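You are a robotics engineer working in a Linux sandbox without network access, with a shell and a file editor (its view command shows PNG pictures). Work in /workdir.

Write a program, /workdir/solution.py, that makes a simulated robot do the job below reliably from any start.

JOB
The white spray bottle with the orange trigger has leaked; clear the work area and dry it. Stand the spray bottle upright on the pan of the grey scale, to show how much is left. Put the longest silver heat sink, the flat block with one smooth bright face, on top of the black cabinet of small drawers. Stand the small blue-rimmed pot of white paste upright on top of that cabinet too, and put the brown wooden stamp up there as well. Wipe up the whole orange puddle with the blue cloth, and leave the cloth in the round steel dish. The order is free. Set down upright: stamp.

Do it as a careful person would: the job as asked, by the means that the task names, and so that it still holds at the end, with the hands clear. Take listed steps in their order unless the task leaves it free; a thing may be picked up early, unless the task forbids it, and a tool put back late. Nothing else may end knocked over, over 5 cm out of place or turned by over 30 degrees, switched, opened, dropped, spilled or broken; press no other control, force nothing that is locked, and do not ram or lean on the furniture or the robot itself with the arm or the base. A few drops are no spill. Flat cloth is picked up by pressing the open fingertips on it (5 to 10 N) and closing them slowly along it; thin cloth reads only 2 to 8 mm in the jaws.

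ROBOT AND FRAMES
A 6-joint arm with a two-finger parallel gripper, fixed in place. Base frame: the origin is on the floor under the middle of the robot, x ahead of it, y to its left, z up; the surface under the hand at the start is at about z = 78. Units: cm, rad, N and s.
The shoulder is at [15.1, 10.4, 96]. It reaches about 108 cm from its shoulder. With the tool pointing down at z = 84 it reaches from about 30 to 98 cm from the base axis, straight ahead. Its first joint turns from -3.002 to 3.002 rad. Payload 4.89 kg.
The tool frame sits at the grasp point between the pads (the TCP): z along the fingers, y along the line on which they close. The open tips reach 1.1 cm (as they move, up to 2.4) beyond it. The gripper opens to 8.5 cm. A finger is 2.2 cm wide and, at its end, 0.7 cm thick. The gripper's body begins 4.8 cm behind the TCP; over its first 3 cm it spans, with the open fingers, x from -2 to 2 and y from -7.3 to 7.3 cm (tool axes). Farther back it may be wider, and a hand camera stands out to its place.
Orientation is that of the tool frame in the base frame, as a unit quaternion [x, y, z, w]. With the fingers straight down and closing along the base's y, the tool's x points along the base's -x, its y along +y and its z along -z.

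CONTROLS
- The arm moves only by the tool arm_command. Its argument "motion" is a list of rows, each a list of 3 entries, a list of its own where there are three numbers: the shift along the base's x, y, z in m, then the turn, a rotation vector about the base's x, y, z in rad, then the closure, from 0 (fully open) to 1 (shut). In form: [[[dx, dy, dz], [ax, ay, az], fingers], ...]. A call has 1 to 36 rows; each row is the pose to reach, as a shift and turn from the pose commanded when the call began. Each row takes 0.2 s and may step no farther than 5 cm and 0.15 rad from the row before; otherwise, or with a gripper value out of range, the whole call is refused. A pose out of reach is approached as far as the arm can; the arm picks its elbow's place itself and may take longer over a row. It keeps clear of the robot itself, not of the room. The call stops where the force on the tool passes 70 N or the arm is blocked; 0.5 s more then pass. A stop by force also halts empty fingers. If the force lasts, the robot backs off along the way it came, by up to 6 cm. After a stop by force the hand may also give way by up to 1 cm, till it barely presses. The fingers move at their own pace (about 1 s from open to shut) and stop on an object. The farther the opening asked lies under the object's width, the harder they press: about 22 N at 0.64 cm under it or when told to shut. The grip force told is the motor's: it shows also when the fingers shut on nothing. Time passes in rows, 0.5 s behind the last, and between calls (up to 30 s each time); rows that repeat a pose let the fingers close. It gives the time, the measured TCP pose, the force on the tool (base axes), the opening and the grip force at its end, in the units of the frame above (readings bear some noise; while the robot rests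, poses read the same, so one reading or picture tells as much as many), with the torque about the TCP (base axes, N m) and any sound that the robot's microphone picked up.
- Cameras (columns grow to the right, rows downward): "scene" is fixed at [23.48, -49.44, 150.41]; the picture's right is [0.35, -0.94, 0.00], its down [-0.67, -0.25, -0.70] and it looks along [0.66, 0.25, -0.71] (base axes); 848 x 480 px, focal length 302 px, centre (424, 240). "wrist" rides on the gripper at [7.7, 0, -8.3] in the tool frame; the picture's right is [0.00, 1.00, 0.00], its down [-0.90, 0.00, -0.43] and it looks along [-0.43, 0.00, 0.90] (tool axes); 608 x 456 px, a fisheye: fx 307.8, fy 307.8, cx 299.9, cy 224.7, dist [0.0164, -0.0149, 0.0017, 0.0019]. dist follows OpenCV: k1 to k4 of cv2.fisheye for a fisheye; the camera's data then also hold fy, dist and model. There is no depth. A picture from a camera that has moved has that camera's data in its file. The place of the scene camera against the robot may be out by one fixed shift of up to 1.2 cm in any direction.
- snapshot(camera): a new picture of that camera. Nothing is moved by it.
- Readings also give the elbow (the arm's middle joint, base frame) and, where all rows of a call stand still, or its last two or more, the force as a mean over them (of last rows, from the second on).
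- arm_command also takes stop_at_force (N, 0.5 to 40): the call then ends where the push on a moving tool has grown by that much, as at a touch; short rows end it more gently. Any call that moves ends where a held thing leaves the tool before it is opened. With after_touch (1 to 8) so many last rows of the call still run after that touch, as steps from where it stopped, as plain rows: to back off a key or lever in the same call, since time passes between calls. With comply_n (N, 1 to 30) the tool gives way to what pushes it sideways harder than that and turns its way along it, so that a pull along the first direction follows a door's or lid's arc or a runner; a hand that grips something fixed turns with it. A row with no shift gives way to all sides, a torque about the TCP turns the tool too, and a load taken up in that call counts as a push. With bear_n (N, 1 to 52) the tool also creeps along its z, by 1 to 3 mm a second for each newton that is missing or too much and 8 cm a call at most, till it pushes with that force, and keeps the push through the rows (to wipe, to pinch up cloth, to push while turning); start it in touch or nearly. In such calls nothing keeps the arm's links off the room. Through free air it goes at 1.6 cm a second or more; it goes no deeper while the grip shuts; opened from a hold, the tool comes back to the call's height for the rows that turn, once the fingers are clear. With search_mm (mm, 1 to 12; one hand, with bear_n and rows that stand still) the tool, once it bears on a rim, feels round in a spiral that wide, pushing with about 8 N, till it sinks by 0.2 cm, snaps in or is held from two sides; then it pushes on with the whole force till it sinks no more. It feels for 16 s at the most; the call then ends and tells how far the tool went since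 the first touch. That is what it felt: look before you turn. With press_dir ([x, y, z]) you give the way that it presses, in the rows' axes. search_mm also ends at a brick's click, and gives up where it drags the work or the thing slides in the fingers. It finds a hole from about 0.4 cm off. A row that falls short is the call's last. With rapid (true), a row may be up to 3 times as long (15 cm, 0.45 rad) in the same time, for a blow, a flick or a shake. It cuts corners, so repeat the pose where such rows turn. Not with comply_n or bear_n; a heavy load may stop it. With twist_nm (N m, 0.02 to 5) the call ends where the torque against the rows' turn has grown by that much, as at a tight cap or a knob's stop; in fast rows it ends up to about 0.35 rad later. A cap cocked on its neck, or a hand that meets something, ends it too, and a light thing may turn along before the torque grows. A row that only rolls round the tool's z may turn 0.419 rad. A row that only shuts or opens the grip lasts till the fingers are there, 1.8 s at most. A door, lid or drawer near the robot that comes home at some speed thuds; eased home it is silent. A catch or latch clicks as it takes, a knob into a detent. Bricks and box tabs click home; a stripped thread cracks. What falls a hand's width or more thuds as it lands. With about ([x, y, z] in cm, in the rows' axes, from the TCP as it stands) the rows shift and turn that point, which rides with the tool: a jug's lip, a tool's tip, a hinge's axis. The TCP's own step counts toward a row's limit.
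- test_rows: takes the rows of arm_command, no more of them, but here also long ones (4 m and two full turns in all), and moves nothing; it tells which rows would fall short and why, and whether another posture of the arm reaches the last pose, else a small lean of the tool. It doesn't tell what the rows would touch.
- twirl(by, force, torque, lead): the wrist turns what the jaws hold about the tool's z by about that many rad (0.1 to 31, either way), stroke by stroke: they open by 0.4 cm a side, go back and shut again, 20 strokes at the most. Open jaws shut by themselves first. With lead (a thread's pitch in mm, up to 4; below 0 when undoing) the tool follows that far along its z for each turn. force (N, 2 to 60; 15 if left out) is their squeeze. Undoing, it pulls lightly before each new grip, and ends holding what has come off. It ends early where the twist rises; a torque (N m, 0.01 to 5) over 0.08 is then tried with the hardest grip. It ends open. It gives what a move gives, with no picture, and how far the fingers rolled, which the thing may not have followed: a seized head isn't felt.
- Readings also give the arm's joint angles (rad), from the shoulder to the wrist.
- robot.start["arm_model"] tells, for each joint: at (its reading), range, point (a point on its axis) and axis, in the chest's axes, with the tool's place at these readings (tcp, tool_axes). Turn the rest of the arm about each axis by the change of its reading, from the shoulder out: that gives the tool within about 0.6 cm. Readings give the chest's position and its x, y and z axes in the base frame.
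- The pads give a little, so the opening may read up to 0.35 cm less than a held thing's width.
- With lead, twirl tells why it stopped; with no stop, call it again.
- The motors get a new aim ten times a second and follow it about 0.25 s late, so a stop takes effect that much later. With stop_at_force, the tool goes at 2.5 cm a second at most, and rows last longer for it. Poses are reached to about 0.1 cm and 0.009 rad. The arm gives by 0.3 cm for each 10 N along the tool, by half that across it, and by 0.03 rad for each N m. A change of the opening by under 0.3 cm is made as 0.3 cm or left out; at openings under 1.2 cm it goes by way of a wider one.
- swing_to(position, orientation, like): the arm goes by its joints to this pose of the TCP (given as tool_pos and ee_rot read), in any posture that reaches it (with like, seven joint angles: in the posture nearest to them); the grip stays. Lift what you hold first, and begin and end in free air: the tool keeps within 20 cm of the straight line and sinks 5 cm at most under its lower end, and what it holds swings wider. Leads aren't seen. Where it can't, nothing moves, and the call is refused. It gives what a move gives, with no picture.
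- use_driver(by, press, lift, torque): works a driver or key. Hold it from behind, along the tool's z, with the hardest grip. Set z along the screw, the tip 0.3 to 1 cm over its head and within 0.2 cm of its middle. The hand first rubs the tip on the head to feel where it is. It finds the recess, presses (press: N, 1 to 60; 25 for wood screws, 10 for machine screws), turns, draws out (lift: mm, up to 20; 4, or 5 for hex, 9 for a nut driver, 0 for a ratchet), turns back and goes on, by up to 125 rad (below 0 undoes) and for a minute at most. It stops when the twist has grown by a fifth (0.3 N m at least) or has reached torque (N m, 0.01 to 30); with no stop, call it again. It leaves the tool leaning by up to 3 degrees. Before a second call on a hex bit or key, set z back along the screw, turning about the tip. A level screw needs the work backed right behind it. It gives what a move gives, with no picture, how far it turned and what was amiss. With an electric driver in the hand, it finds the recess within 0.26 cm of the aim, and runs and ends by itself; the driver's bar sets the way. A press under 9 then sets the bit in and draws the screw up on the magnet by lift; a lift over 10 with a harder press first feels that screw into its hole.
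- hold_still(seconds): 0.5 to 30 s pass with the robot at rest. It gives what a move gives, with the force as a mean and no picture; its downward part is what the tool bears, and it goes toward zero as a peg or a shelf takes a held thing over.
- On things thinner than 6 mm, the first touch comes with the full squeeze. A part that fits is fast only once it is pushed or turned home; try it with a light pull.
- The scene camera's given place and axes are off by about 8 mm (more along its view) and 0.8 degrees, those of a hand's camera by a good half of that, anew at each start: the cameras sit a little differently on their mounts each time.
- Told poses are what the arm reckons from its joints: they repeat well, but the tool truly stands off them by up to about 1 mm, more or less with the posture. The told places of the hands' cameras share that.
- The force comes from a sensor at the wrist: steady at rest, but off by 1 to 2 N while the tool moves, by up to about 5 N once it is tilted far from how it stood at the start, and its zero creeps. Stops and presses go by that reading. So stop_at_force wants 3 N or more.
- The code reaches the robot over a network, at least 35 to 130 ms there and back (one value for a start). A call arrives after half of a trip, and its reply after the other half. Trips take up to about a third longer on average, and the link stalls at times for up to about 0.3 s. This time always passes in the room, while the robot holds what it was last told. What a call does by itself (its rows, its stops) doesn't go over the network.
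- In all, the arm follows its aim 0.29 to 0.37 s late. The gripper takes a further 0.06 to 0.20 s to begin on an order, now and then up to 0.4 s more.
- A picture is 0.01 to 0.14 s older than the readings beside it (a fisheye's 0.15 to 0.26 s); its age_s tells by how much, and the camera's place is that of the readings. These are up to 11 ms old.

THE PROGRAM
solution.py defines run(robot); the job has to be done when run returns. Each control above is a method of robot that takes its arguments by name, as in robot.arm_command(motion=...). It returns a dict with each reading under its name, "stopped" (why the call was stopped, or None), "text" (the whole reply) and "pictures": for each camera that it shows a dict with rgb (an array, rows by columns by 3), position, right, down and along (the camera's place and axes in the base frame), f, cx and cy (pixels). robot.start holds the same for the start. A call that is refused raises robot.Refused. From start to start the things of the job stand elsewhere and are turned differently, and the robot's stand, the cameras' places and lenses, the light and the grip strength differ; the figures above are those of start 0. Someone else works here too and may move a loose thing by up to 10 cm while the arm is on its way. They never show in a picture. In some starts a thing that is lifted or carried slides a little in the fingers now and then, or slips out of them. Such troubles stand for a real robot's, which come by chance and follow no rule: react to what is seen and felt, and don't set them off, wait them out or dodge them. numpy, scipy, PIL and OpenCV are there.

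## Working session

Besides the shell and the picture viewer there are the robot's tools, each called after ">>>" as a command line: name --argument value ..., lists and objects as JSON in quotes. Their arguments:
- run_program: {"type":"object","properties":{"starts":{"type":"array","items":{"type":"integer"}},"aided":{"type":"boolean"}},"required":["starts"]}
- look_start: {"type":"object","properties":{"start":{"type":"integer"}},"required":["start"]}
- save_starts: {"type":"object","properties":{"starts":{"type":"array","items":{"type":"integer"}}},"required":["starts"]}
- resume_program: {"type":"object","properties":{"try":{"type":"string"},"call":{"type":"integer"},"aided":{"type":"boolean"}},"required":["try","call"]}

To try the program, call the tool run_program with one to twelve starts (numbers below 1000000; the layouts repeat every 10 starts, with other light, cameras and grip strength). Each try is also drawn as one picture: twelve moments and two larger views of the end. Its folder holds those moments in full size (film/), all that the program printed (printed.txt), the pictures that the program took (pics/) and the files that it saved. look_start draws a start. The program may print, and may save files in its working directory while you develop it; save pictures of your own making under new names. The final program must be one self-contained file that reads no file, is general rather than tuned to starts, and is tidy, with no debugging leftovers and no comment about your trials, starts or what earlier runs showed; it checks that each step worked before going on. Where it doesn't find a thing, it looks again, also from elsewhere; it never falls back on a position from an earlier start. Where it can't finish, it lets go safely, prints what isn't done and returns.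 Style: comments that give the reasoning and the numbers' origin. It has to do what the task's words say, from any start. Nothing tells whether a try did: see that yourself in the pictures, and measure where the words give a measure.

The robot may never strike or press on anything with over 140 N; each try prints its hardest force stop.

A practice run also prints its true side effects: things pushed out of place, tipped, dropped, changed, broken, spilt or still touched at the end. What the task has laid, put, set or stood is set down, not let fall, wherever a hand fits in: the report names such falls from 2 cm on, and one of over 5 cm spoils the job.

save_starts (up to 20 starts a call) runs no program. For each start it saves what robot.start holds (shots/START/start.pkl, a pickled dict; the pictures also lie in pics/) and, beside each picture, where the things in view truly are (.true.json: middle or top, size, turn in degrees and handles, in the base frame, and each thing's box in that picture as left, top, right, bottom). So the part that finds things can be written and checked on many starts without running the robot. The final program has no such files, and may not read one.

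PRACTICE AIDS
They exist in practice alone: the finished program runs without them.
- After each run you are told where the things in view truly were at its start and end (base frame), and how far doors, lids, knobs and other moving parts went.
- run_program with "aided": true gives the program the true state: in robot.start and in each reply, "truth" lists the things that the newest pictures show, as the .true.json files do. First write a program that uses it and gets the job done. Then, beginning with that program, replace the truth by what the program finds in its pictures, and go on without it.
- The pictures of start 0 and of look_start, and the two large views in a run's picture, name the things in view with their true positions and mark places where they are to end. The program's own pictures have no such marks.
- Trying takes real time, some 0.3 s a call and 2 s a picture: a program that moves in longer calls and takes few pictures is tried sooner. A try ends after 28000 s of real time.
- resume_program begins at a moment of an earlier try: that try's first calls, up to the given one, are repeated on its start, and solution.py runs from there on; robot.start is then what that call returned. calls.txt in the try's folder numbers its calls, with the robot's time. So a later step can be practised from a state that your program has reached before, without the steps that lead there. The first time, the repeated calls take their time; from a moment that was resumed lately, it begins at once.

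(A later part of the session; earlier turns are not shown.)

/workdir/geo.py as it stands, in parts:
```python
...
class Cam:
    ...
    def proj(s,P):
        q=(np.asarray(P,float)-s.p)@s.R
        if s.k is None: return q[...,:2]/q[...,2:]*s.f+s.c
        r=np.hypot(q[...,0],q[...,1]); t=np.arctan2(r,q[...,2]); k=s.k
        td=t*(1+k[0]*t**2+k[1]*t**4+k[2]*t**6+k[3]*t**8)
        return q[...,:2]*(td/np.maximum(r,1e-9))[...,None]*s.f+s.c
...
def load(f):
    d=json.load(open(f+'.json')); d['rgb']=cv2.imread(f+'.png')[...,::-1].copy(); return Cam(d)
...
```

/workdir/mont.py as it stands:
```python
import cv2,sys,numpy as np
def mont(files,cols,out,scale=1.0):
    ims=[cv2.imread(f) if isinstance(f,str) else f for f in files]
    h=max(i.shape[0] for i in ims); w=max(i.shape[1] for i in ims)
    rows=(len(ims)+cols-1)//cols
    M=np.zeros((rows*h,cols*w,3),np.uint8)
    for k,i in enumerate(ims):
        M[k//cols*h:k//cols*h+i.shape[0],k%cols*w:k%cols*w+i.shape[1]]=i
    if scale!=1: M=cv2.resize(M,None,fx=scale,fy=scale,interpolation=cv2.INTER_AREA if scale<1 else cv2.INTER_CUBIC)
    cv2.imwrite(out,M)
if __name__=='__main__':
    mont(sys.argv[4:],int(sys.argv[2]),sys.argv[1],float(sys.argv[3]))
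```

>>> run_program --starts '[1,2,3,4,5,6,7,8,9,10]' --aided true

```text
start 1: the program ran to its end; ended at 187 s after 119 calls; force stops 0; side effects: none; picture: runs/008_start1/film.png
truly, at the start (base frame, cm): bench cleaner bottle middle [41.5, -11.3, 89.2], turned -65.0 degrees; parts scale pan top [71.8, -36.0, 79.8], turned -90.0 degrees; long heat sink middle [53.5, -12.8, 79.4], turned 131.0 degrees; small parts cabinet top top [94.0, 2.0, 108.0], turned -90.0 degrees; thermal paste pot middle [82.4, 18.0, 79.7], turned -169.0 degrees; rubber stamp middle [73.5, 34.5, 81.3], turned -90.0 degrees; microfibre cloth middle [48.1, 34.9, 78.3], its own corners [[31.6, 51.8, 78.3], [31.3, 19.5, 78.4], [63.6, 18.7, 78.3], [63.8, 50.9, 78.5]], 100% lying open; steel dish middle [39.6, -42.0, 80.5], turned 101.0 degrees; bench cleaner bottle trigger middle [40.2, -8.6, 96.0], turned to -0.0 degrees (shut 0.0, open 20.0)
truly, at the end (base frame, cm): bench cleaner bottle middle [72.0, -36.1, 91.0], turned 0.0 degrees; parts scale pan top [71.8, -36.0, 79.8], turned -90.0 degrees; long heat sink middle [94.0, -10.0, 109.4], turned 180.0 degrees; small parts cabinet top top [94.0, 2.0, 108.0], turned -90.0 degrees; thermal paste pot middle [92.1, 2.0, 109.7], turned -166.0 degrees; rubber stamp middle [92.1, 14.0, 111.3], turned -85.0 degrees; microfibre cloth middle [48.1, 34.9, 78.3], its own corners [[31.6, 51.8, 78.3], [31.3, 19.5, 78.4], [63.6, 18.7, 78.3], [63.8, 50.9, 78.5]], 100% lying open; steel dish middle [39.6, -42.0, 80.5], turned 101.0 degrees; top third small parts cabinet drawer middle [93.5, -2.9, 102.8], slid to 0.0 (shut 0.0, open 12.5); top right small parts cabinet drawer middle [93.5, -12.6, 102.8], slid to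 0.0 (shut 0.0, open 12.5); top second small parts cabinet drawer middle [93.5, 6.8, 102.8], slid to 0.0 (shut 0.0, open 12.5); second third small parts cabinet drawer middle [93.5, -2.9, 95.5], slid to 0.0 (shut 0.0, open 12.5); top left small parts cabinet drawer middle [93.5, 16.5, 102.8], slid to 0.0 (shut 0.0, open 12.5); second right small parts cabinet drawer middle [93.5, -12.6, 95.5], slid to 0.0 (shut 0.0, open 12.5); second second small parts cabinet drawer middle [93.5, 6.8, 95.5], slid to 0.0 (shut 0.0, open 12.5); second left small parts cabinet drawer middle [93.5, 16.5, 95.5], slid to 0.0 (shut 0.0, open 12.5)
truly, parts that move: bench cleaner bottle trigger turns from 0 (shut) to 20 (open) degrees: -0 at the start, -0 to -0 on the way, -0 at the end; desk fan vanes turns from 0 (shut) to 180 (open) degrees: 0 at the start, 0 to 0 on the way, 0 at the end; top left small parts cabinet drawer slides from 0 (shut) to 125 (open) mm: 0 at the start, 0 to 0 on the way, 0 at the end; top second small parts cabinet drawer slides from 0 (shut) to 125 (open) mm: 0 at the start, 0 to 0 on the way, 0 at the end; second left small parts cabinet drawer slides from 0 (shut) to 125 (open) mm: 0 at the start, 0 to 0 on the way, 0 at the end; second second small parts cabinet drawer slides from 0 (shut) to 125 (open) mm: 0 at the start, 0 to 0 on the way, 0 at the end; top third small parts cabinet drawer slides from 0 (shut) to 125 (open) mm: 0 at the start, 0 to 0 on the way, 0 at the end; third left small parts cabinet drawer slides from 0 (shut) to 125 (open) mm: 0 at the start, 0 to 0 on the way, 0 at the end

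start 2: the program ran to its end; ended at 150 s after 105 calls; force stops 0; side effects: none; picture: runs/008_start2/film.png
truly, at the start (base frame, cm): bench cleaner bottle middle [31.4, -16.7, 89.2], turned -46.0 degrees; parts scale pan top [61.8, -36.0, 79.8], turned -90.0 degrees; long heat sink middle [48.4, -17.3, 79.4], turned 163.0 degrees; small parts cabinet top top [84.0, 2.0, 108.0], turned -90.0 degrees; thermal paste pot middle [65.0, 20.6, 79.7], turned -136.0 degrees; rubber stamp middle [63.5, 34.5, 81.3], turned -90.0 degrees; microfibre cloth middle [38.1, 34.9, 78.3], its own corners [[21.6, 51.9, 78.3], [21.3, 19.5, 78.4], [53.6, 18.7, 78.3], [53.8, 51.0, 78.5]], 100% lying open; steel dish middle [31.6, -39.0, 80.5], turned -86.0 degrees; bench cleaner bottle trigger middle [29.3, -14.5, 96.0], turned to -0.0 degrees (shut 0.0, open 20.0)
truly, at the end (base frame, cm): bench cleaner bottle middle [61.5, -36.0, 91.0], turned 0.0 degrees; parts scale pan top [61.8, -36.0, 79.8], turned -90.0 degrees; long heat sink middle [83.9, -10.0, 109.4], turned -180.0 degrees; small parts cabinet top top [84.0, 2.0, 108.0], turned -90.0 degrees; thermal paste pot middle [81.9, 2.0, 109.7], turned -132.0 degrees; rubber stamp middle [82.0, 14.0, 111.3], turned -90.0 degrees; microfibre cloth middle [38.1, 34.9, 78.3], its own corners [[21.6, 51.9, 78.3], [21.3, 19.5, 78.4], [53.6, 18.7, 78.3], [53.8, 51.0, 78.5]], 100% lying open; steel dish middle [31.6, -39.0, 80.5], turned -86.0 degrees; top third small parts cabinet drawer middle [83.5, -2.9, 102.8], slid to 0.0 (shut 0.0, open 12.5); top right small parts cabinet drawer middle [83.5, -12.6, 102.8], slid to 0.0 (shut 0.0, open 12.5); top second small parts cabinet drawer middle [83.5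, 6.8, 102.8], slid to 0.0 (shut 0.0, open 12.5); second third small parts cabinet drawer middle [83.5, -2.9, 95.5], slid to 0.0 (shut 0.0, open 12.5); top left small parts cabinet drawer middle [83.5, 16.5, 102.8], slid to 0.0 (shut 0.0, open 12.5); second right small parts cabinet drawer middle [83.5, -12.6, 95.5], slid to 0.0 (shut 0.0, open 12.5); second second small parts cabinet drawer middle [83.5, 6.8, 95.5], slid to 0.0 (shut 0.0, open 12.5); second left small parts cabinet drawer middle [83.5, 16.5, 95.5], slid to 0.0 (shut 0.0, open 12.5)
truly, parts that move: bench cleaner bottle trigger turns from 0 (shut) to 20 (open) degrees: -0 at the start, -0 to -0 on the way, -0 at the end; desk fan vanes turns from 0 (shut) to 180 (open) degrees: 0 at the start, 0 to 0 on the way, 0 at the end; top left small parts cabinet drawer slides from 0 (shut) to 125 (open) mm: 0 at the start, 0 to 0 on the way, 0 at the end; top second small parts cabinet drawer slides from 0 (shut) to 125 (open) mm: 0 at the start, 0 to 0 on the way, 0 at the end; second left small parts cabinet drawer slides from 0 (shut) to 125 (open) mm: 0 at the start, 0 to 0 on the way, 0 at the end; second second small parts cabinet drawer slides from 0 (shut) to 125 (open) mm: 0 at the start, 0 to 0 on the way, 0 at the end; top third small parts cabinet drawer slides from 0 (shut) to 125 (open) mm: 0 at the start, 0 to 0 on the way, 0 at the end; third left small parts cabinet drawer slides from 0 (shut) to 125 (open) mm: 0 at the start, 0 to 0 on the way, 0 at the end

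start 3: the program ran to its end; ended at 160 s after 105 calls; force stops 0; side effects: none; picture: runs/008_start3/film.png
truly, at the start (base frame, cm): bench cleaner bottle middle [42.8, -23.4, 89.2], turned 37.0 degrees; parts scale pan top [71.8, -41.0, 79.8], turned -90.0 degrees; long heat sink middle [41.0, -9.5, 79.4], turned 102.0 degrees; small parts cabinet top top [94.0, -3.0, 108.0], turned -90.0 degrees; thermal paste pot middle [82.5, 9.4, 79.7], turned -92.0 degrees; rubber stamp middle [73.5, 29.5, 81.3], turned -90.0 degrees; microfibre cloth middle [48.1, 29.9, 78.3], its own corners [[31.6, 46.9, 78.3], [31.3, 14.5, 78.4], [63.6, 13.7, 78.3], [63.8, 46.0, 78.5]], 100% lying open; steel dish middle [42.5, -46.9, 80.5], turned -170.0 degrees; bench cleaner bottle trigger middle [40.4, -25.2, 96.0], turned to -0.0 degrees (shut 0.0, open 20.0)
truly, at the end (base frame, cm): bench cleaner bottle middle [71.8, -40.9, 91.0], turned 0.0 degrees; parts scale pan top [71.8, -41.0, 79.8], turned -90.0 degrees; long heat sink middle [94.1, -15.0, 109.4], turned 180.0 degrees; small parts cabinet top top [94.0, -3.0, 108.0], turned -90.0 degrees; thermal paste pot middle [91.2, -2.7, 109.7], turned -107.0 degrees; rubber stamp middle [92.0, 9.1, 111.3], turned -90.0 degrees; microfibre cloth middle [48.1, 29.9, 78.3], its own corners [[31.6, 46.9, 78.3], [31.3, 14.5, 78.4], [63.6, 13.7, 78.3], [63.8, 46.0, 78.5]], 100% lying open; steel dish middle [42.5, -46.9, 80.5], turned -170.0 degrees; top third small parts cabinet drawer middle [93.5, -7.9, 102.8], slid to 0.0 (shut 0.0, open 12.5); top right small parts cabinet drawer middle [93.5, -17.6, 102.8], slid to 0.0 (shut 0.0, open 12.5); top second small parts cabinet drawer middle [93.5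, 1.8, 102.8], slid to 0.0 (shut 0.0, open 12.5); second third small parts cabinet drawer middle [93.5, -7.9, 95.5], slid to 0.0 (shut 0.0, open 12.5); top left small parts cabinet drawer middle [93.5, 11.5, 102.8], slid to 0.0 (shut 0.0, open 12.5); second right small parts cabinet drawer middle [93.5, -17.6, 95.5], slid to 0.0 (shut 0.0, open 12.5); second second small parts cabinet drawer middle [93.5, 1.8, 95.5], slid to 0.0 (shut 0.0, open 12.5); second left small parts cabinet drawer middle [93.5, 11.5, 95.5], slid to 0.0 (shut 0.0, open 12.5)
truly, parts that move: bench cleaner bottle trigger turns from 0 (shut) to 20 (open) degrees: -0 at the start, -0 to -0 on the way, -0 at the end; desk fan vanes turns from 0 (shut) to 180 (open) degrees: 0 at the start, 0 to 0 on the way, 0 at the end; top left small parts cabinet drawer slides from 0 (shut) to 125 (open) mm: 0 at the start, 0 to 0 on the way, 0 at the end; top second small parts cabinet drawer slides from 0 (shut) to 125 (open) mm: 0 at the start, 0 to 0 on the way, 0 at the end; second left small parts cabinet drawer slides from 0 (shut) to 125 (open) mm: 0 at the start, 0 to 0 on the way, 0 at the end; second second small parts cabinet drawer slides from 0 (shut) to 125 (open) mm: 0 at the start, 0 to 0 on the way, 0 at the end; top third small parts cabinet drawer slides from 0 (shut) to 125 (open) mm: 0 at the start, 0 to 0 on the way, 0 at the end; third left small parts cabinet drawer slides from 0 (shut) to 125 (open) mm: 0 at the start, 0 to 0 on the way, 0 at the end

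start 4: the program ran to its end; ended at 156 s after 105 calls; force stops 0; side effects: none; picture: runs/008_start4/film.png
truly, at the start (base frame, cm): bench cleaner bottle middle [45.9, -17.8, 89.2], turned 80.0 degrees; parts scale pan top [71.8, -36.0, 79.8], turned -90.0 degrees; long heat sink middle [37.0, -13.2, 79.4], turned -97.0 degrees; small parts cabinet top top [94.0, 2.0, 108.0], turned -90.0 degrees; thermal paste pot middle [76.5, 16.9, 79.7], turned -55.0 degrees; rubber stamp middle [73.5, 34.5, 81.3], turned -90.0 degrees; microfibre cloth middle [48.1, 34.9, 78.3], its own corners [[31.6, 51.8, 78.3], [31.3, 19.5, 78.4], [63.6, 18.7, 78.3], [63.8, 50.9, 78.5]], 100% lying open; steel dish middle [45.0, -33.7, 80.5], turned -116.0 degrees; bench cleaner bottle trigger middle [45.4, -20.9, 96.0], turned to -0.0 degrees (shut 0.0, open 20.0)
truly, at the end (base frame, cm): bench cleaner bottle middle [71.9, -36.1, 91.0], turned 0.0 degrees; parts scale pan top [71.8, -36.0, 79.8], turned -90.0 degrees; long heat sink middle [94.1, -10.0, 109.4], turned -180.0 degrees; small parts cabinet top top [94.0, 2.0, 108.0], turned -90.0 degrees; thermal paste pot middle [92.0, 2.0, 109.7], turned -60.0 degrees; rubber stamp middle [92.0, 14.0, 111.3], turned -90.0 degrees; microfibre cloth middle [48.1, 34.9, 78.3], its own corners [[31.6, 51.8, 78.3], [31.3, 19.5, 78.4], [63.6, 18.7, 78.3], [63.8, 50.9, 78.5]], 100% lying open; steel dish middle [45.0, -33.7, 80.5], turned -116.0 degrees; top third small parts cabinet drawer middle [93.5, -2.9, 102.8], slid to 0.0 (shut 0.0, open 12.5); top right small parts cabinet drawer middle [93.5, -12.6, 102.8], slid to 0.0 (shut 0.0, open 12.5); top second small parts cabinet drawer middle [93.5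, 6.8, 102.8], slid to 0.0 (shut 0.0, open 12.5); second third small parts cabinet drawer middle [93.5, -2.9, 95.5], slid to 0.0 (shut 0.0, open 12.5); top left small parts cabinet drawer middle [93.5, 16.5, 102.8], slid to 0.0 (shut 0.0, open 12.5); second right small parts cabinet drawer middle [93.5, -12.6, 95.5], slid to 0.0 (shut 0.0, open 12.5); second second small parts cabinet drawer middle [93.5, 6.8, 95.5], slid to 0.0 (shut 0.0, open 12.5); second left small parts cabinet drawer middle [93.5, 16.5, 95.5], slid to 0.0 (shut 0.0, open 12.5)
truly, parts that move: bench cleaner bottle trigger turns from 0 (shut) to 20 (open) degrees: -0 at the start, -0 to -0 on the way, -0 at the end; desk fan vanes turns from 0 (shut) to 180 (open) degrees: 0 at the start, 0 to 0 on the way, 0 at the end; top left small parts cabinet drawer slides from 0 (shut) to 125 (open) mm: 0 at the start, 0 to 0 on the way, 0 at the end; top second small parts cabinet drawer slides from 0 (shut) to 125 (open) mm: 0 at the start, 0 to 0 on the way, 0 at the end; second left small parts cabinet drawer slides from 0 (shut) to 125 (open) mm: 0 at the start, 0 to 0 on the way, 0 at the end; second second small parts cabinet drawer slides from 0 (shut) to 125 (open) mm: 0 at the start, 0 to 0 on the way, 0 at the end; top third small parts cabinet drawer slides from 0 (shut) to 125 (open) mm: 0 at the start, 0 to 0 on the way, 0 at the end; third left small parts cabinet drawer slides from 0 (shut) to 125 (open) mm: 0 at the start, 0 to 0 on the way, 0 at the end

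start 5: the program ran to its end; ended at 161 s after 105 calls; force stops 0; side effects: none; picture: runs/008_start5/film.png
truly, at the start (base frame, cm): bench cleaner bottle middle [40.9, -24.2, 89.2], turned -3.0 degrees; parts scale pan top [71.8, -41.0, 79.8], turned -90.0 degrees; long heat sink middle [59.9, -19.3, 79.4], turned -94.0 degrees; small parts cabinet top top [94.0, -3.0, 108.0], turned -90.0 degrees; thermal paste pot middle [72.9, 20.3, 79.7], turned 104.0 degrees; rubber stamp middle [73.5, 29.5, 81.3], turned -90.0 degrees; microfibre cloth middle [48.1, 29.9, 78.3], its own corners [[31.6, 46.8, 78.3], [31.3, 14.5, 78.4], [63.6, 13.7, 78.3], [63.8, 45.9, 78.5]], 100% lying open; steel dish middle [48.0, -44.4, 80.5], turned -24.0 degrees
truly, at the end (base frame, cm): bench cleaner bottle middle [71.8, -41.0, 91.0], turned 0.0 degrees; parts scale pan top [71.8, -41.0, 79.8], turned -90.0 degrees; long heat sink middle [94.1, -15.2, 109.4], turned 180.0 degrees; small parts cabinet top top [94.0, -3.0, 108.0], turned -90.0 degrees; thermal paste pot middle [92.1, -3.1, 109.7], turned 105.0 degrees; rubber stamp middle [92.0, 8.9, 111.3], turned -90.0 degrees; microfibre cloth middle [48.1, 29.9, 78.3], its own corners [[31.6, 46.8, 78.3], [31.3, 14.5, 78.4], [63.6, 13.7, 78.3], [63.8, 45.9, 78.5]], 100% lying open; steel dish middle [48.0, -44.4, 80.5], turned -24.0 degrees; top third small parts cabinet drawer middle [93.5, -7.9, 102.8], slid to 0.0 (shut 0.0, open 12.5); top right small parts cabinet drawer middle [93.5, -17.6, 102.8], slid to 0.0 (shut 0.0, open 12.5); top second small parts cabinet drawer middle [93.5, 1.8, 102.8], slid to 0.0 (shut 0.0, open 12.5); second third small parts cabinet drawer middle [93.5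, -7.9, 95.5], slid to 0.0 (shut 0.0, open 12.5); top left small parts cabinet drawer middle [93.5, 11.5, 102.8], slid to 0.0 (shut 0.0, open 12.5); second right small parts cabinet drawer middle [93.5, -17.6, 95.5], slid to 0.0 (shut 0.0, open 12.5); second second small parts cabinet drawer middle [93.5, 1.8, 95.5], slid to 0.0 (shut 0.0, open 12.5); second left small parts cabinet drawer middle [93.5, 11.5, 95.5], slid to 0.0 (shut 0.0, open 12.5)
truly, parts that move: bench cleaner bottle trigger turns from 0 (shut) to 20 (open) degrees: -0 at the start, -0 to -0 on the way, -0 at the end; desk fan vanes turns from 0 (shut) to 180 (open) degrees: 0 at the start, 0 to 0 on the way, 0 at the end; top left small parts cabinet drawer slides from 0 (shut) to 125 (open) mm: 0 at the start, 0 to 0 on the way, 0 at the end; top second small parts cabinet drawer slides from 0 (shut) to 125 (open) mm: 0 at the start, 0 to 0 on the way, 0 at the end; second left small parts cabinet drawer slides from 0 (shut) to 125 (open) mm: 0 at the start, 0 to 0 on the way, 0 at the end; second second small parts cabinet drawer slides from 0 (shut) to 125 (open) mm: 0 at the start, 0 to 0 on the way, 0 at the end; top third small parts cabinet drawer slides from 0 (shut) to 125 (open) mm: 0 at the start, 0 to 0 on the way, 0 at the end; third left small parts cabinet drawer slides from 0 (shut) to 125 (open) mm: 0 at the start, 0 to 0 on the way, 0 at the end

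start 6: the program ran to its end; ended at 155 s after 105 calls; force stops 0; side effects: none; picture: runs/008_start6/film.png
truly, at the start (base frame, cm): bench cleaner bottle middle [42.4, -14.2, 89.2], turned -107.0 degrees; parts scale pan top [71.8, -36.0, 79.8], turned -90.0 degrees; long heat sink middle [61.3, -4.3, 79.4], turned -86.0 degrees; small parts cabinet top top [94.0, 2.0, 108.0], turned -90.0 degrees; thermal paste pot middle [80.1, 7.1, 79.7], turned -20.0 degrees; rubber stamp middle [73.5, 34.5, 81.3], turned -90.0 degrees; microfibre cloth middle [48.1, 34.9, 78.3], its own corners [[31.6, 51.8, 78.3], [31.3, 19.5, 78.4], [63.6, 18.7, 78.3], [63.8, 50.9, 78.5]], 100% lying open; steel dish middle [42.2, -42.3, 80.5], turned 118.0 degrees; bench cleaner bottle trigger middle [43.3, -11.3, 96.0], turned to -0.0 degrees (shut 0.0, open 20.0)
truly, at the end (base frame, cm): bench cleaner bottle middle [71.9, -36.1, 91.0], turned -180.0 degrees; parts scale pan top [71.8, -36.0, 79.8], turned -90.0 degrees; long heat sink middle [94.0, -10.0, 109.4], turned 0.0 degrees; small parts cabinet top top [94.0, 2.0, 108.0], turned -90.0 degrees; thermal paste pot middle [92.0, 2.0, 109.7], turned -14.0 degrees; rubber stamp middle [92.1, 14.0, 111.3], turned -90.0 degrees; microfibre cloth middle [48.1, 34.9, 78.3], its own corners [[31.6, 51.8, 78.3], [31.3, 19.5, 78.4], [63.6, 18.7, 78.3], [63.8, 50.9, 78.5]], 100% lying open; steel dish middle [42.2, -42.3, 80.5], turned 118.0 degrees; top third small parts cabinet drawer middle [93.5, -2.9, 102.8], slid to 0.0 (shut 0.0, open 12.5); top right small parts cabinet drawer middle [93.5, -12.6, 102.8], slid to 0.0 (shut 0.0, open 12.5); top second small parts cabinet drawer middle [93.5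, 6.8, 102.8], slid to 0.0 (shut 0.0, open 12.5); top left small parts cabinet drawer middle [93.5, 16.5, 102.8], slid to 0.0 (shut 0.0, open 12.5); second third small parts cabinet drawer middle [93.5, -2.9, 95.5], slid to 0.0 (shut 0.0, open 12.5); second right small parts cabinet drawer middle [93.5, -12.6, 95.5], slid to 0.0 (shut 0.0, open 12.5); second second small parts cabinet drawer middle [93.5, 6.8, 95.5], slid to 0.0 (shut 0.0, open 12.5); second left small parts cabinet drawer middle [93.5, 16.5, 95.5], slid to 0.0 (shut 0.0, open 12.5)
truly, parts that move: bench cleaner bottle trigger turns from 0 (shut) to 20 (open) degrees: -0 at the start, -0 to -0 on the way, -0 at the end; desk fan vanes turns from 0 (shut) to 180 (open) degrees: 0 at the start, 0 to 0 on the way, 0 at the end; top left small parts cabinet drawer slides from 0 (shut) to 125 (open) mm: 0 at the start, 0 to 0 on the way, 0 at the end; top second small parts cabinet drawer slides from 0 (shut) to 125 (open) mm: 0 at the start, 0 to 0 on the way, 0 at the end; second left small parts cabinet drawer slides from 0 (shut) to 125 (open) mm: 0 at the start, 0 to 0 on the way, 0 at the end; second second small parts cabinet drawer slides from 0 (shut) to 125 (open) mm: 0 at the start, 0 to 0 on the way, 0 at the end; top third small parts cabinet drawer slides from 0 (shut) to 125 (open) mm: 0 at the start, 0 to 0 on the way, 0 at the end; third left small parts cabinet drawer slides from 0 (shut) to 125 (open) mm: 0 at the start, 0 to 0 on the way, 0 at the end

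start 7: the program ran to its end; ended at 161 s after 105 calls; force stops 0; side effects: none; picture: runs/008_start7/film.png
truly, at the start (base frame, cm): bench cleaner bottle middle [31.1, -19.6, 89.2], turned 58.0 degrees; parts scale pan top [61.8, -36.0, 79.8], turned -90.0 degrees; long heat sink middle [43.6, -22.1, 79.4], turned 168.0 degrees; small parts cabinet top top [84.0, 2.0, 108.0], turned -90.0 degrees; thermal paste pot middle [39.1, 14.4, 79.7], turned 7.0 degrees; rubber stamp middle [63.5, 34.5, 81.3], turned -90.0 degrees; microfibre cloth middle [38.1, 34.9, 78.3], its own corners [[21.6, 51.8, 78.3], [21.3, 19.5, 78.4], [53.6, 18.7, 78.3], [53.8, 51.0, 78.5]], 100% lying open; steel dish middle [33.7, -42.1, 80.5], turned -154.0 degrees; bench cleaner bottle trigger middle [29.5, -22.2, 96.0], turned to -0.0 degrees (shut 0.0, open 20.0)
truly, at the end (base frame, cm): bench cleaner bottle middle [61.6, -35.9, 91.0], turned 0.0 degrees; parts scale pan top [61.8, -36.0, 79.8], turned -90.0 degrees; long heat sink middle [84.0, -10.0, 109.4], turned -180.0 degrees; small parts cabinet top top [84.0, 2.0, 108.0], turned -90.0 degrees; thermal paste pot middle [82.0, 2.0, 109.7], turned 15.0 degrees; rubber stamp middle [82.1, 14.0, 111.3], turned -84.0 degrees; microfibre cloth middle [38.1, 34.9, 78.3], its own corners [[21.6, 51.8, 78.3], [21.3, 19.5, 78.4], [53.6, 18.7, 78.3], [53.8, 51.0, 78.5]], 100% lying open; steel dish middle [33.7, -42.1, 80.5], turned -154.0 degrees; top third small parts cabinet drawer middle [83.5, -2.9, 102.8], slid to 0.0 (shut 0.0, open 12.5); top right small parts cabinet drawer middle [83.5, -12.6, 102.8], slid to 0.0 (shut 0.0, open 12.5); top second small parts cabinet drawer middle [83.5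, 6.8, 102.8], slid to 0.0 (shut 0.0, open 12.5); second third small parts cabinet drawer middle [83.5, -2.9, 95.5], slid to 0.0 (shut 0.0, open 12.5); top left small parts cabinet drawer middle [83.5, 16.5, 102.8], slid to 0.0 (shut 0.0, open 12.5); second right small parts cabinet drawer middle [83.5, -12.6, 95.5], slid to 0.0 (shut 0.0, open 12.5); second second small parts cabinet drawer middle [83.5, 6.8, 95.5], slid to 0.0 (shut 0.0, open 12.5); second left small parts cabinet drawer middle [83.5, 16.5, 95.5], slid to 0.0 (shut 0.0, open 12.5)
truly, parts that move: bench cleaner bottle trigger turns from 0 (shut) to 20 (open) degrees: -0 at the start, -0 to -0 on the way, -0 at the end; desk fan vanes turns from 0 (shut) to 180 (open) degrees: 0 at the start, 0 to 0 on the way, 0 at the end; top left small parts cabinet drawer slides from 0 (shut) to 125 (open) mm: 0 at the start, 0 to 0 on the way, 0 at the end; top second small parts cabinet drawer slides from 0 (shut) to 125 (open) mm: 0 at the start, 0 to 0 on the way, 0 at the end; second left small parts cabinet drawer slides from 0 (shut) to 125 (open) mm: 0 at the start, 0 to 0 on the way, 0 at the end; second second small parts cabinet drawer slides from 0 (shut) to 125 (open) mm: 0 at the start, 0 to 0 on the way, 0 at the end; top third small parts cabinet drawer slides from 0 (shut) to 125 (open) mm: 0 at the start, 0 to 0 on the way, 0 at the end; third left small parts cabinet drawer slides from 0 (shut) to 125 (open) mm: 0 at the start, 0 to 0 on the way, 0 at the end

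start 8: the program ran to its end; ended at 155 s after 105 calls; force stops 0; side effects: none; picture: runs/008_start8/film.png
truly, at the start (base frame, cm): bench cleaner bottle middle [33.8, -23.0, 89.2], turned 120.0 degrees; parts scale pan top [66.8, -31.0, 79.8], turned -90.0 degrees; long heat sink middle [56.1, -17.6, 79.4], turned -8.0 degrees; small parts cabinet top top [89.0, 7.0, 108.0], turned -90.0 degrees; thermal paste pot middle [74.4, 3.7, 79.7], turned 13.0 degrees; rubber stamp middle [68.5, 39.5, 81.3], turned -90.0 degrees; microfibre cloth middle [43.1, 39.9, 78.3], its own corners [[26.6, 56.8, 78.3], [26.3, 24.5, 78.4], [58.6, 23.7, 78.3], [58.8, 56.0, 78.5]], 100% lying open; steel dish middle [37.9, -39.2, 80.5], turned -163.0 degrees; bench cleaner bottle trigger middle [35.4, -25.7, 96.0], turned to -0.0 degrees (shut 0.0, open 20.0)
truly, at the end (base frame, cm): bench cleaner bottle middle [66.8, -31.0, 91.0], turned -180.0 degrees; parts scale pan top [66.8, -31.0, 79.8], turned -90.0 degrees; long heat sink middle [89.0, -5.0, 109.4], turned 0.0 degrees; small parts cabinet top top [89.0, 7.0, 108.0], turned -90.0 degrees; thermal paste pot middle [87.0, 7.0, 109.7], turned 15.0 degrees; rubber stamp middle [87.0, 19.0, 111.3], turned -90.0 degrees; microfibre cloth middle [43.1, 39.9, 78.3], its own corners [[26.6, 56.8, 78.3], [26.3, 24.5, 78.4], [58.6, 23.7, 78.3], [58.8, 56.0, 78.5]], 100% lying open; steel dish middle [37.9, -39.2, 80.5], turned -163.0 degrees; top third small parts cabinet drawer middle [88.5, 2.1, 102.8], slid to 0.0 (shut 0.0, open 12.5); top right small parts cabinet drawer middle [88.5, -7.6, 102.8], slid to 0.0 (shut 0.0, open 12.5); top second small parts cabinet drawer middle [88.5, 11.8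, 102.8], slid to 0.0 (shut 0.0, open 12.5); second third small parts cabinet drawer middle [88.5, 2.1, 95.5], slid to 0.0 (shut 0.0, open 12.5); top left small parts cabinet drawer middle [88.5, 21.5, 102.8], slid to 0.0 (shut 0.0, open 12.5); second right small parts cabinet drawer middle [88.5, -7.6, 95.5], slid to 0.0 (shut 0.0, open 12.5); second second small parts cabinet drawer middle [88.5, 11.8, 95.5], slid to 0.0 (shut 0.0, open 12.5); second left small parts cabinet drawer middle [88.5, 21.5, 95.5], slid to 0.0 (shut 0.0, open 12.5)
truly, parts that move: bench cleaner bottle trigger turns from 0 (shut) to 20 (open) degrees: -0 at the start, -0 to -0 on the way, -0 at the end; desk fan vanes turns from 0 (shut) to 180 (open) degrees: 0 at the start, 0 to 0 on the way, 0 at the end; top left small parts cabinet drawer slides from 0 (shut) to 125 (open) mm: 0 at the start, 0 to 0 on the way, 0 at the end; top second small parts cabinet drawer slides from 0 (shut) to 125 (open) mm: 0 at the start, 0 to 0 on the way, 0 at the end; second left small parts cabinet drawer slides from 0 (shut) to 125 (open) mm: 0 at the start, 0 to 0 on the way, 0 at the end; second second small parts cabinet drawer slides from 0 (shut) to 125 (open) mm: 0 at the start, 0 to 0 on the way, 0 at the end; top third small parts cabinet drawer slides from 0 (shut) to 125 (open) mm: 0 at the start, 0 to 0 on the way, 0 at the end; third left small parts cabinet drawer slides from 0 (shut) to 125 (open) mm: 0 at the start, 0 to 0 on the way, 0 at the end

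start 9: the program ran to its end; ended at 148 s after 105 calls; force stops 0; side effects: none; picture: runs/008_start9/film.png
truly, at the start (base frame, cm): bench cleaner bottle middle [45.7, -16.0, 89.2], turned -21.0 degrees; parts scale pan top [71.8, -36.0, 79.8], turned -90.0 degrees; long heat sink middle [60.4, -15.0, 79.4], turned 34.0 degrees; small parts cabinet top top [94.0, 2.0, 108.0], turned -90.0 degrees; thermal paste pot middle [78.4, 8.1, 79.7], turned -148.0 degrees; rubber stamp middle [73.5, 34.5, 81.3], turned -90.0 degrees; microfibre cloth middle [48.1, 34.9, 78.3], its own corners [[31.6, 51.8, 78.3], [31.3, 19.5, 78.4], [63.6, 18.7, 78.3], [63.8, 50.9, 78.5]], 100% lying open; steel dish middle [45.8, -43.5, 80.5], turned 123.0 degrees; bench cleaner bottle trigger middle [42.8, -14.9, 96.0], turned to -0.0 degrees (shut 0.0, open 20.0)
truly, at the end (base frame, cm): bench cleaner bottle middle [71.9, -36.0, 91.0], turned 0.0 degrees; parts scale pan top [71.8, -36.0, 79.8], turned -90.0 degrees; long heat sink middle [94.0, -10.0, 109.4], turned 0.0 degrees; small parts cabinet top top [94.0, 2.0, 108.0], turned -90.0 degrees; thermal paste pot middle [92.0, 2.0, 109.7], turned -151.0 degrees; rubber stamp middle [92.1, 14.1, 111.3], turned -90.0 degrees; microfibre cloth middle [48.1, 34.9, 78.3], its own corners [[31.6, 51.8, 78.3], [31.3, 19.5, 78.4], [63.6, 18.7, 78.3], [63.8, 50.9, 78.5]], 100% lying open; steel dish middle [45.8, -43.5, 80.5], turned 123.0 degrees; top third small parts cabinet drawer middle [93.5, -2.9, 102.8], slid to 0.0 (shut 0.0, open 12.5); top right small parts cabinet drawer middle [93.5, -12.6, 102.8], slid to 0.0 (shut 0.0, open 12.5); top second small parts cabinet drawer middle [93.5,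 6.8, 102.8], slid to 0.0 (shut 0.0, open 12.5); second third small parts cabinet drawer middle [93.5, -2.9, 95.5], slid to 0.0 (shut 0.0, open 12.5); top left small parts cabinet drawer middle [93.5, 16.5, 102.8], slid to 0.0 (shut 0.0, open 12.5); second right small parts cabinet drawer middle [93.5, -12.6, 95.5], slid to 0.0 (shut 0.0, open 12.5); second second small parts cabinet drawer middle [93.5, 6.8, 95.5], slid to 0.0 (shut 0.0, open 12.5); second left small parts cabinet drawer middle [93.5, 16.5, 95.5], slid to 0.0 (shut 0.0, open 12.5)
truly, parts that move: bench cleaner bottle trigger turns from 0 (shut) to 20 (open) degrees: -0 at the start, -0 to -0 on the way, -0 at the end; desk fan vanes turns from 0 (shut) to 180 (open) degrees: 0 at the start, 0 to 0 on the way, 0 at the end; top left small parts cabinet drawer slides from 0 (shut) to 125 (open) mm: 0 at the start, 0 to 0 on the way, 0 at the end; top second small parts cabinet drawer slides from 0 (shut) to 125 (open) mm: 0 at the start, 0 to 0 on the way, 0 at the end; second left small parts cabinet drawer slides from 0 (shut) to 125 (open) mm: 0 at the start, 0 to 0 on the way, 0 at the end; second second small parts cabinet drawer slides from 0 (shut) to 125 (open) mm: 0 at the start, 0 to 0 on the way, 0 at the end; top third small parts cabinet drawer slides from 0 (shut) to 125 (open) mm: 0 at the start, 0 to 0 on the way, 0 at the end; third left small parts cabinet drawer slides from 0 (shut) to 125 (open) mm: 0 at the start, 0 to 0 on the way, 0 at the end

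start 10: the program ran to its end; ended at 156 s after 105 calls; force stops 0; side effects: none; picture: runs/008_start10/film.png
truly, at the start (base frame, cm): bench cleaner bottle middle [48.5, -5.0, 89.2], turned 47.0 degrees; parts scale pan top [71.8, -31.0, 79.8], turned -90.0 degrees; long heat sink middle [61.3, -5.5, 79.4], turned -5.0 degrees; small parts cabinet top top [94.0, 7.0, 108.0], turned -90.0 degrees; thermal paste pot middle [67.6, 14.6, 79.7], turned 129.0 degrees; rubber stamp middle [73.5, 39.5, 81.3], turned -90.0 degrees; microfibre cloth middle [48.1, 39.9, 78.3], its own corners [[31.6, 56.8, 78.3], [31.3, 24.5, 78.4], [63.6, 23.7, 78.3], [63.8, 55.9, 78.5]], 100% lying open; steel dish middle [40.9, -34.4, 80.5], turned -131.0 degrees; bench cleaner bottle trigger middle [46.4, -7.3, 96.0], turned to -0.0 degrees (shut 0.0, open 20.0)
truly, at the end (base frame, cm): bench cleaner bottle middle [71.8, -31.0, 91.0], turned 0.0 degrees; parts scale pan top [71.8, -31.0, 79.8], turned -90.0 degrees; long heat sink middle [94.0, -5.1, 109.4], turned 0.0 degrees; small parts cabinet top top [94.0, 7.0, 108.0], turned -90.0 degrees; thermal paste pot middle [92.0, 6.9, 109.7], turned 135.0 degrees; rubber stamp middle [92.0, 18.9, 111.3], turned -90.0 degrees; microfibre cloth middle [48.1, 39.9, 78.3], its own corners [[31.6, 56.8, 78.3], [31.3, 24.5, 78.4], [63.6, 23.7, 78.3], [63.8, 55.9, 78.5]], 100% lying open; steel dish middle [40.9, -34.4, 80.5], turned -131.0 degrees; top third small parts cabinet drawer middle [93.5, 2.1, 102.8], slid to 0.0 (shut 0.0, open 12.5); top right small parts cabinet drawer middle [93.5, -7.6, 102.8], slid to 0.0 (shut 0.0, open 12.5); top second small parts cabinet drawer middle [93.5, 11.8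, 102.8], slid to 0.0 (shut 0.0, open 12.5); second third small parts cabinet drawer middle [93.5, 2.1, 95.5], slid to 0.0 (shut 0.0, open 12.5); top left small parts cabinet drawer middle [93.5, 21.5, 102.8], slid to 0.0 (shut 0.0, open 12.5); second right small parts cabinet drawer middle [93.5, -7.6, 95.5], slid to 0.0 (shut 0.0, open 12.5); second second small parts cabinet drawer middle [93.5, 11.8, 95.5], slid to 0.0 (shut 0.0, open 12.5); second left small parts cabinet drawer middle [93.5, 21.5, 95.5], slid to 0.0 (shut 0.0, open 12.5)
truly, parts that move: bench cleaner bottle trigger turns from 0 (shut) to 20 (open) degrees: -0 at the start, -0 to -0 on the way, -0 at the end; desk fan vanes turns from 0 (shut) to 180 (open) degrees: 0 at the start, 0 to 0 on the way, 0 at the end; top left small parts cabinet drawer slides from 0 (shut) to 125 (open) mm: 0 at the start, 0 to 0 on the way, 0 at the end; top second small parts cabinet drawer slides from 0 (shut) to 125 (open) mm: 0 at the start, 0 to 0 on the way, 0 at the end; second left small parts cabinet drawer slides from 0 (shut) to 125 (open) mm: 0 at the start, 0 to 0 on the way, 0 at the end; second second small parts cabinet drawer slides from 0 (shut) to 125 (open) mm: 0 at the start, 0 to 0 on the way, 0 at the end; top third small parts cabinet drawer slides from 0 (shut) to 125 (open) mm: 0 at the start, 0 to 0 on the way, 0 at the end; third left small parts cabinet drawer slides from 0 (shut) to 125 (open) mm: 0 at the start, 0 to 0 on the way, 0 at the end
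```

```bash
cd /workdir; ls runs; grep -H "MOVED\|LOST\|TIPPED" runs/*/log.txt | cut -c1-220
```

```text
002_start0
003_start0
004_start0
005_start0
006_start0
007_start0
008_start1
008_start10
008_start2
008_start3
008_start4
008_start5
008_start6
008_start7
008_start8
008_start9
runs/008_start1/log.txt:   MOVED lift thermal paste pot red capacitor [90.5, 6.8, 80.0] [93.9, 6.8, 80.0] -90.0 -90.0 0
runs/008_start1/log.txt:LOST 112.7 [ 80.6  18.1 116. ] Fz 0.1 gap 8.48  rel [12.7  0.1 34. ] yaw -163 tilt 0 c [81.6, 18.1, 79.7]  
runs/008_start1/log.txt:   MOVED pre thermal paste pot red capacitor [93.9, 6.8, 80.0] [90.5, 6.8, 80.0] -90.0 -90.0 0
runs/008_start10/log.txt:   MOVED at thermal paste pot red capacitor [90.5, 11.8, 80.0] [93.9, 11.8, 80.0] -90.0 -90.0 0
runs/008_start3/log.txt:   MOVED at thermal paste pot red capacitor [93.9, 1.8, 80.0] [97.3, 1.8, 80.0] -90.0 -90.0 0
runs/008_start4/log.txt:   MOVED at thermal paste pot red capacitor [90.5, 6.8, 80.0] [97.3, 6.8, 80.0] -90.0 -90.0 0
runs/008_start4/log.txt:   MOVED lift thermal paste pot red capacitor [97.3, 6.8, 80.0] [90.5, 6.8, 80.0] -90.0 -90.0 0
runs/008_start6/log.txt:   MOVED pre thermal paste pot white resistor [93.6, -2.9, 86.9] [91.4, -2.9, 86.9] -90.0 -90.0 0
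runs/008_start6/log.txt:   MOVED at thermal paste pot red capacitor [93.9, 6.8, 80.0] [97.3, 6.8, 80.0] -90.0 -90.0 0
```

```bash
cd /workdir; cat > slips.py <<'E'
import sys,re,numpy as np
for f in sys.argv[1:]:
    ref=None;name=''
    for l in open(f):
        if l.startswith('=='): name=l.split()[1:4]; ref=None; continue
        m=re.search(r'rel \[(.*?)\] yaw (\S+) tilt (\S+)',l)
        if 'MOVED' in l and not re.search('capacitor|resistor|screw',l): print(f,l.strip()[:170])
        if 'TIPPED' in l: print(f,l[:200])
        if not m or l.startswith('done'): continue
        v=np.array(m[1].split(),float)
        if ref is not None and (np.linalg.norm(v-ref)>0.25 or float(m[3])>3): print(f[9:-8],name[-1],ref,l.strip()[:170])
        ref=v
E
python3 slips.py runs/008*/log.txt; grep -h "==" runs/008*/log.txt | awk '$NF<2' ; grep -A8 "== thermal" runs/008_start1/log.txt | head -9 | cut -c1-150
```

```text
start1 sink [0.5 0.  1.1] over 81.6 [ 94. -10. 116.] Fz -3.3 gap 5.8  rel [0.7 0.1 1.7] yaw -180 tilt 5 c [94.1, -9.9, 114.1]
start1 sink [0.7 0.1 1.7] down 87.5 [ 94.  -10.  111.7] Fz -1.6 gap 5.8 stopped in row 16: the force on the tool changed by as much as was asked; the commanded po rel [ 0.8 -0.   1.8] yaw -180 til
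start1 pot [0.5 0.  1. ] lift 106.9 [80.7 18.1 85. ] Fz -0.2 gap 1.76 stopped in row 6: the held thing left the tool; the commanded pose is now the measured one rel [1.1 0.1 5.2] yaw -163 tilt 0 
start1 pot [1.1 0.1 5.2] up 109.4 [ 80.7  18.1 116. ] Fz -0.3 gap 0.0  rel [12.7  0.1 34. ] yaw -163 tilt 0 c [81.6, 18.1, 79.7]
start2 bottle [ 0.1  0.  10. ] down 45.8 [ 61.8 -36.  101.4] Fz -6.0 gap 2.41 stopped in row 22: the force on the tool changed by as much as was asked; the commanded po rel [ 0.1 -0.  10.4] yaw 0 tilt 
start3 pot [0.5 0.1 1. ] lift 104.4 [80.6  9.5 85.4] Fz -2.6 gap 6.39  rel [ 0.3 -0.   1.2] yaw -88 tilt 38 c [80.8, 9.5, 84.2]
start3 pot [ 0.3 -0.   1.2] up 107.0 [ 80.6   9.5 116. ] Fz -2.9 gap 6.39  rel [0.2 0.  1.2] yaw -88 tilt 38 c [80.9, 9.5, 114.8]
start3 pot [0.2 0.  1.2] mid 108.5 [ 86.3   3.2 116. ] Fz -2.6 gap 6.39  rel [ 0.3 -0.   1.3] yaw -88 tilt 38 c [86.5, 3.2, 114.7]
start3 pot [ 0.3 -0.   1.3] over 110.0 [ 92.   -2.9 115.9] Fz -2.8 gap 6.39  rel [0.2 0.  1.3] yaw -88 tilt 38 c [92.3, -2.9, 114.7]
start3 pot [0.2 0.  1.3] down 115.0 [ 92.   -3.  112.4] Fz -1.8 gap 6.39 stopped in row 12: the force on the tool changed by as much as was asked; the commanded po rel [0.3 0.  1.2] yaw -88 tilt 
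start7 sink [0.5 0.  1.1] lift 69.5 [ 41.8 -21.7  85.2] Fz -2.8 gap 5.81  rel [0.6 0.  1.4] yaw -180 tilt 2 c [41.8, -21.7, 83.7]
== long heat sink yaw -86.0 lean 22 clear 1.3
== thermal paste pot yaw -2.0 lean 22 clear 1.3
== thermal paste pot yaw -4.0 lean 22 clear 2.6
at 102.6 [82.5 18.  80.8] Fz 0.1 gap 8.51  rel [0.5 0.  1. ] yaw -165 tilt 0 c [82.4, 18.0, 79.7]  
   MOVED lift thermal paste pot red capacitor [90.5, 6.8, 80.0] [93.9, 6.8, 80.0] -90.0 -90.0 0
lift 106.9 [80.7 18.1 85. ] Fz -0.2 gap 1.76 stopped in row 6: the held thing left the tool; the commanded pose is now the measured one rel [1.1 0.1 5
up 109.4 [ 80.7  18.1 116. ] Fz -0.3 gap 0.0  rel [12.7  0.1 34. ] yaw -163 tilt 0 c [81.6, 18.1, 79.7]  
LOST 112.7 [ 80.6  18.1 116. ] Fz 0.1 gap 8.48  rel [12.7  0.1 34. ] yaw -163 tilt 0 c [81.6, 18.1, 79.7]  
== thermal paste pot yaw -2.0 lean 22 clear 3.4
   MOVED pre thermal paste pot red capacitor [93.9, 6.8, 80.0] [90.5, 6.8, 80.0] -90.0 -90.0 0
at 121.2 [81.6 18.1 80.8] Fz 0.0 gap 8.48  rel [0.4 0.  1. ] yaw -165 tilt 0 c [81.6, 18.1, 79.7]  
```

```bash
cd /workdir; python3 - <<'E'
import pickle,cv2,numpy as np
from mont import mont
from geo import *
ims=[]
for s in (1,3):
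    L=pickle.load(open(f'runs/008_start{s}/log.pkl','rb'))
    for r in L:
        if r['tag'] in('pre thermal paste pot','at thermal paste pot','lift thermal paste pot') and len(ims)<(3 if s==1 else 6): ims.append(r['pictures']['wrist']['rgb'][120:440,100:510,::-1])
    for r in L:
        for t in r['truth']:
            if t['name'].startswith('bottom second') and s==3: x=t
print(x)
mont(ims,3,'v/a.png',1.2)
E
```

```text
{'name': 'bottom second small parts cabinet drawer', 'centre': [93.5, 1.8, 80.9], 'handles': [[85.2, 1.8, 82.4]], 'moves': 'slides', 'axis': [-1.0, 0.0, 0.0], 'now': 0.0, 'shut_open': [0.0, 12.5]}
```

View /workdir/v/a.png

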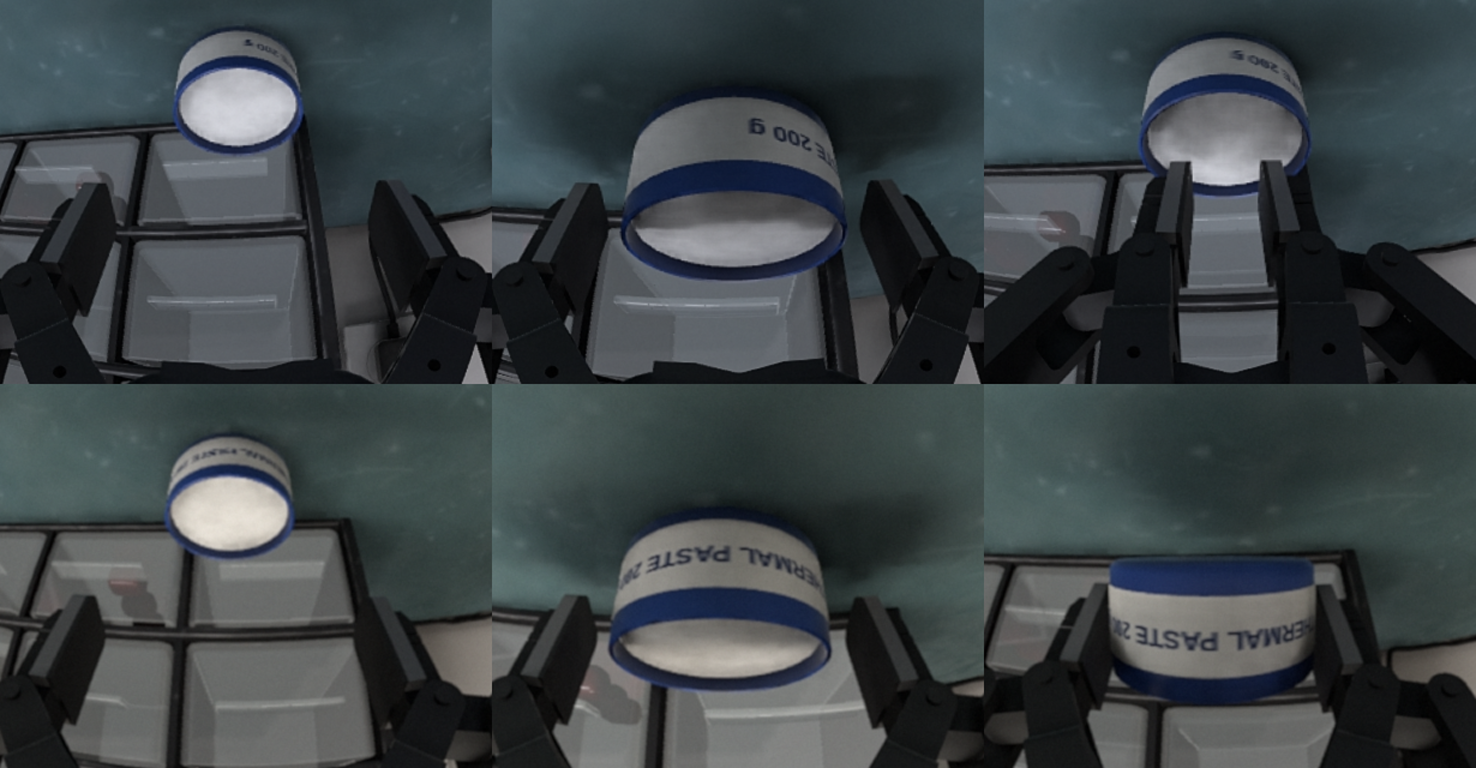

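```bash
cd /workdir; cat > stats.py <<'E'
import pickle,cv2,numpy as np,glob
from geo import *
np.set_printoptions(precision=2,suppress=True,linewidth=200)
for s in range(1,11):
    L=pickle.load(open(f'runs/008_start{s}/log.pkl','rb')); T={}
    for r in L[:8]:
        for t in r['truth']: T[t['name']]=t
    cab=np.array(T['small parts cabinet top']['top']); o=cab-[94,7,108]
    def ring(c,r,z): a=np.linspace(0,6.28,20); return np.c_[c[0]+r*np.cos(a),c[1]+r*np.sin(a),np.full(20,z)]
    C=lambda n:np.array(T[n].get('centre',T[n].get('top')))
    pts=dict(table=ring(o+[70,28,0],1.5,78),cloth=ring(C('microfibre cloth'),8,78.4),sink=ring(C('long heat sink'),2,80.8),paste=ring(C('thermal paste pot'),1,81),stamp=ring(C('rubber stamp'),.5,84.6),scale=ring(C('parts scale pan'),4,79.8),cab=ring(cab,4,108),head=ring(C('bench cleaner bottle'),.6,100.5))
    out=[]
    for n,P in pts.items():
        v=[]
        for r in L[1:8]:
            c=Cam(r['pictures']['wrist']); uv=c.proj(P).round().astype(int)
            ok=(uv[:,0]>60)&(uv[:,0]<548)&(uv[:,1]>0)&((uv[:,1]<265)|((abs(uv[:,0]-300)<95)&(uv[:,1]<400)))
            v+=list(c.rgb[uv[ok,1],uv[ok,0]])
        v=np.array(v,float)+1
        if len(v): out.append(f"{n} {np.median(v[:,1]):.0f} {np.median(np.log(v[:,0]/v[:,1])):.2f} {np.median(np.log(v[:,2]/v[:,1])):.2f}")
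    print(s,' | '.join(out))
E
python3 stats.py; python3 - <<'E'
import pickle,cv2,numpy as np
from mont import mont
L=pickle.load(open(f'/workdir/runs/008_start6/log.pkl','rb'))
mont([r['pictures']['wrist']['rgb'][...,::-1] for r in L if r['tag'] in ('survey','final')][1:],3,'/workdir/v/a.png',0.85)
E
```

```text
1 table 85 -0.24 0.08 | cloth 74 -0.48 0.63 | sink 213 -0.01 0.06 | paste 205 -0.01 0.03 | stamp 88 0.12 -0.18 | scale 136 -0.02 0.04 | head 191 -0.01 0.03
2 table 82 -0.21 0.05 | cloth 74 -0.47 0.60 | sink 240 0.02 0.01 | paste 220 0.02 0.00 | stamp 103 0.25 -0.35 | scale 150 0.01 0.01 | head 228 0.00 -0.01
3 table 89 -0.20 -0.02 | cloth 80 -0.44 0.55 | sink 194 0.02 -0.01 | paste 215 0.03 -0.05 | stamp 93 0.29 -0.44 | scale 137 0.01 -0.04 | head 234 0.03 -0.05
4 table 100 -0.21 0.02 | cloth 87 -0.45 0.58 | sink 247 0.00 0.01 | paste 255 0.00 -0.00 | stamp 128 0.27 -0.41 | scale 150 0.00 0.00 | head 250 0.00 -0.01
5 table 84 -0.19 0.03 | cloth 78 -0.46 0.58 | sink 230 0.01 0.01 | paste 232 0.02 -0.01 | stamp 124 0.28 -0.45 | scale 141 0.01 0.00 | head 230 0.02 -0.01
6 table 87 -0.20 0.02 | cloth 78 -0.44 0.59 | sink 218 0.03 0.01 | paste 221 0.03 -0.01 | stamp 116 0.29 -0.45 | scale 136 0.02 0.00 | head 240 0.03 -0.02
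7 table 97 -0.21 0.02 | cloth 80 -0.47 0.58 | sink 236 0.01 0.00 | paste 234 0.02 -0.01 | stamp 129 0.26 -0.43 | scale 151 0.01 -0.01 | head 242 0.02 -0.02
8 table 90 -0.23 0.02 | cloth 74 -0.47 0.58 | sink 238 -0.00 0.00 | paste 232 0.00 -0.01 | stamp 112 0.26 -0.43 | scale 146 -0.01 0.00 | head 255 0.00 0.00
9 table 87 -0.18 0.00 | cloth 78 -0.44 0.57 | sink 238 0.03 -0.00 | paste 236 0.03 -0.03 | stamp 98 0.21 -0.31 | scale 147 0.02 -0.01 | head 236 0.01 -0.02
10 table 69 -0.22 0.01 | cloth 56 -0.47 0.60 | sink 171 0.01 0.01 | paste 182 0.02 -0.01 | stamp 94 0.28 -0.46 | scale 112 0.00 0.00 | head 178 0.01 -0.01
```

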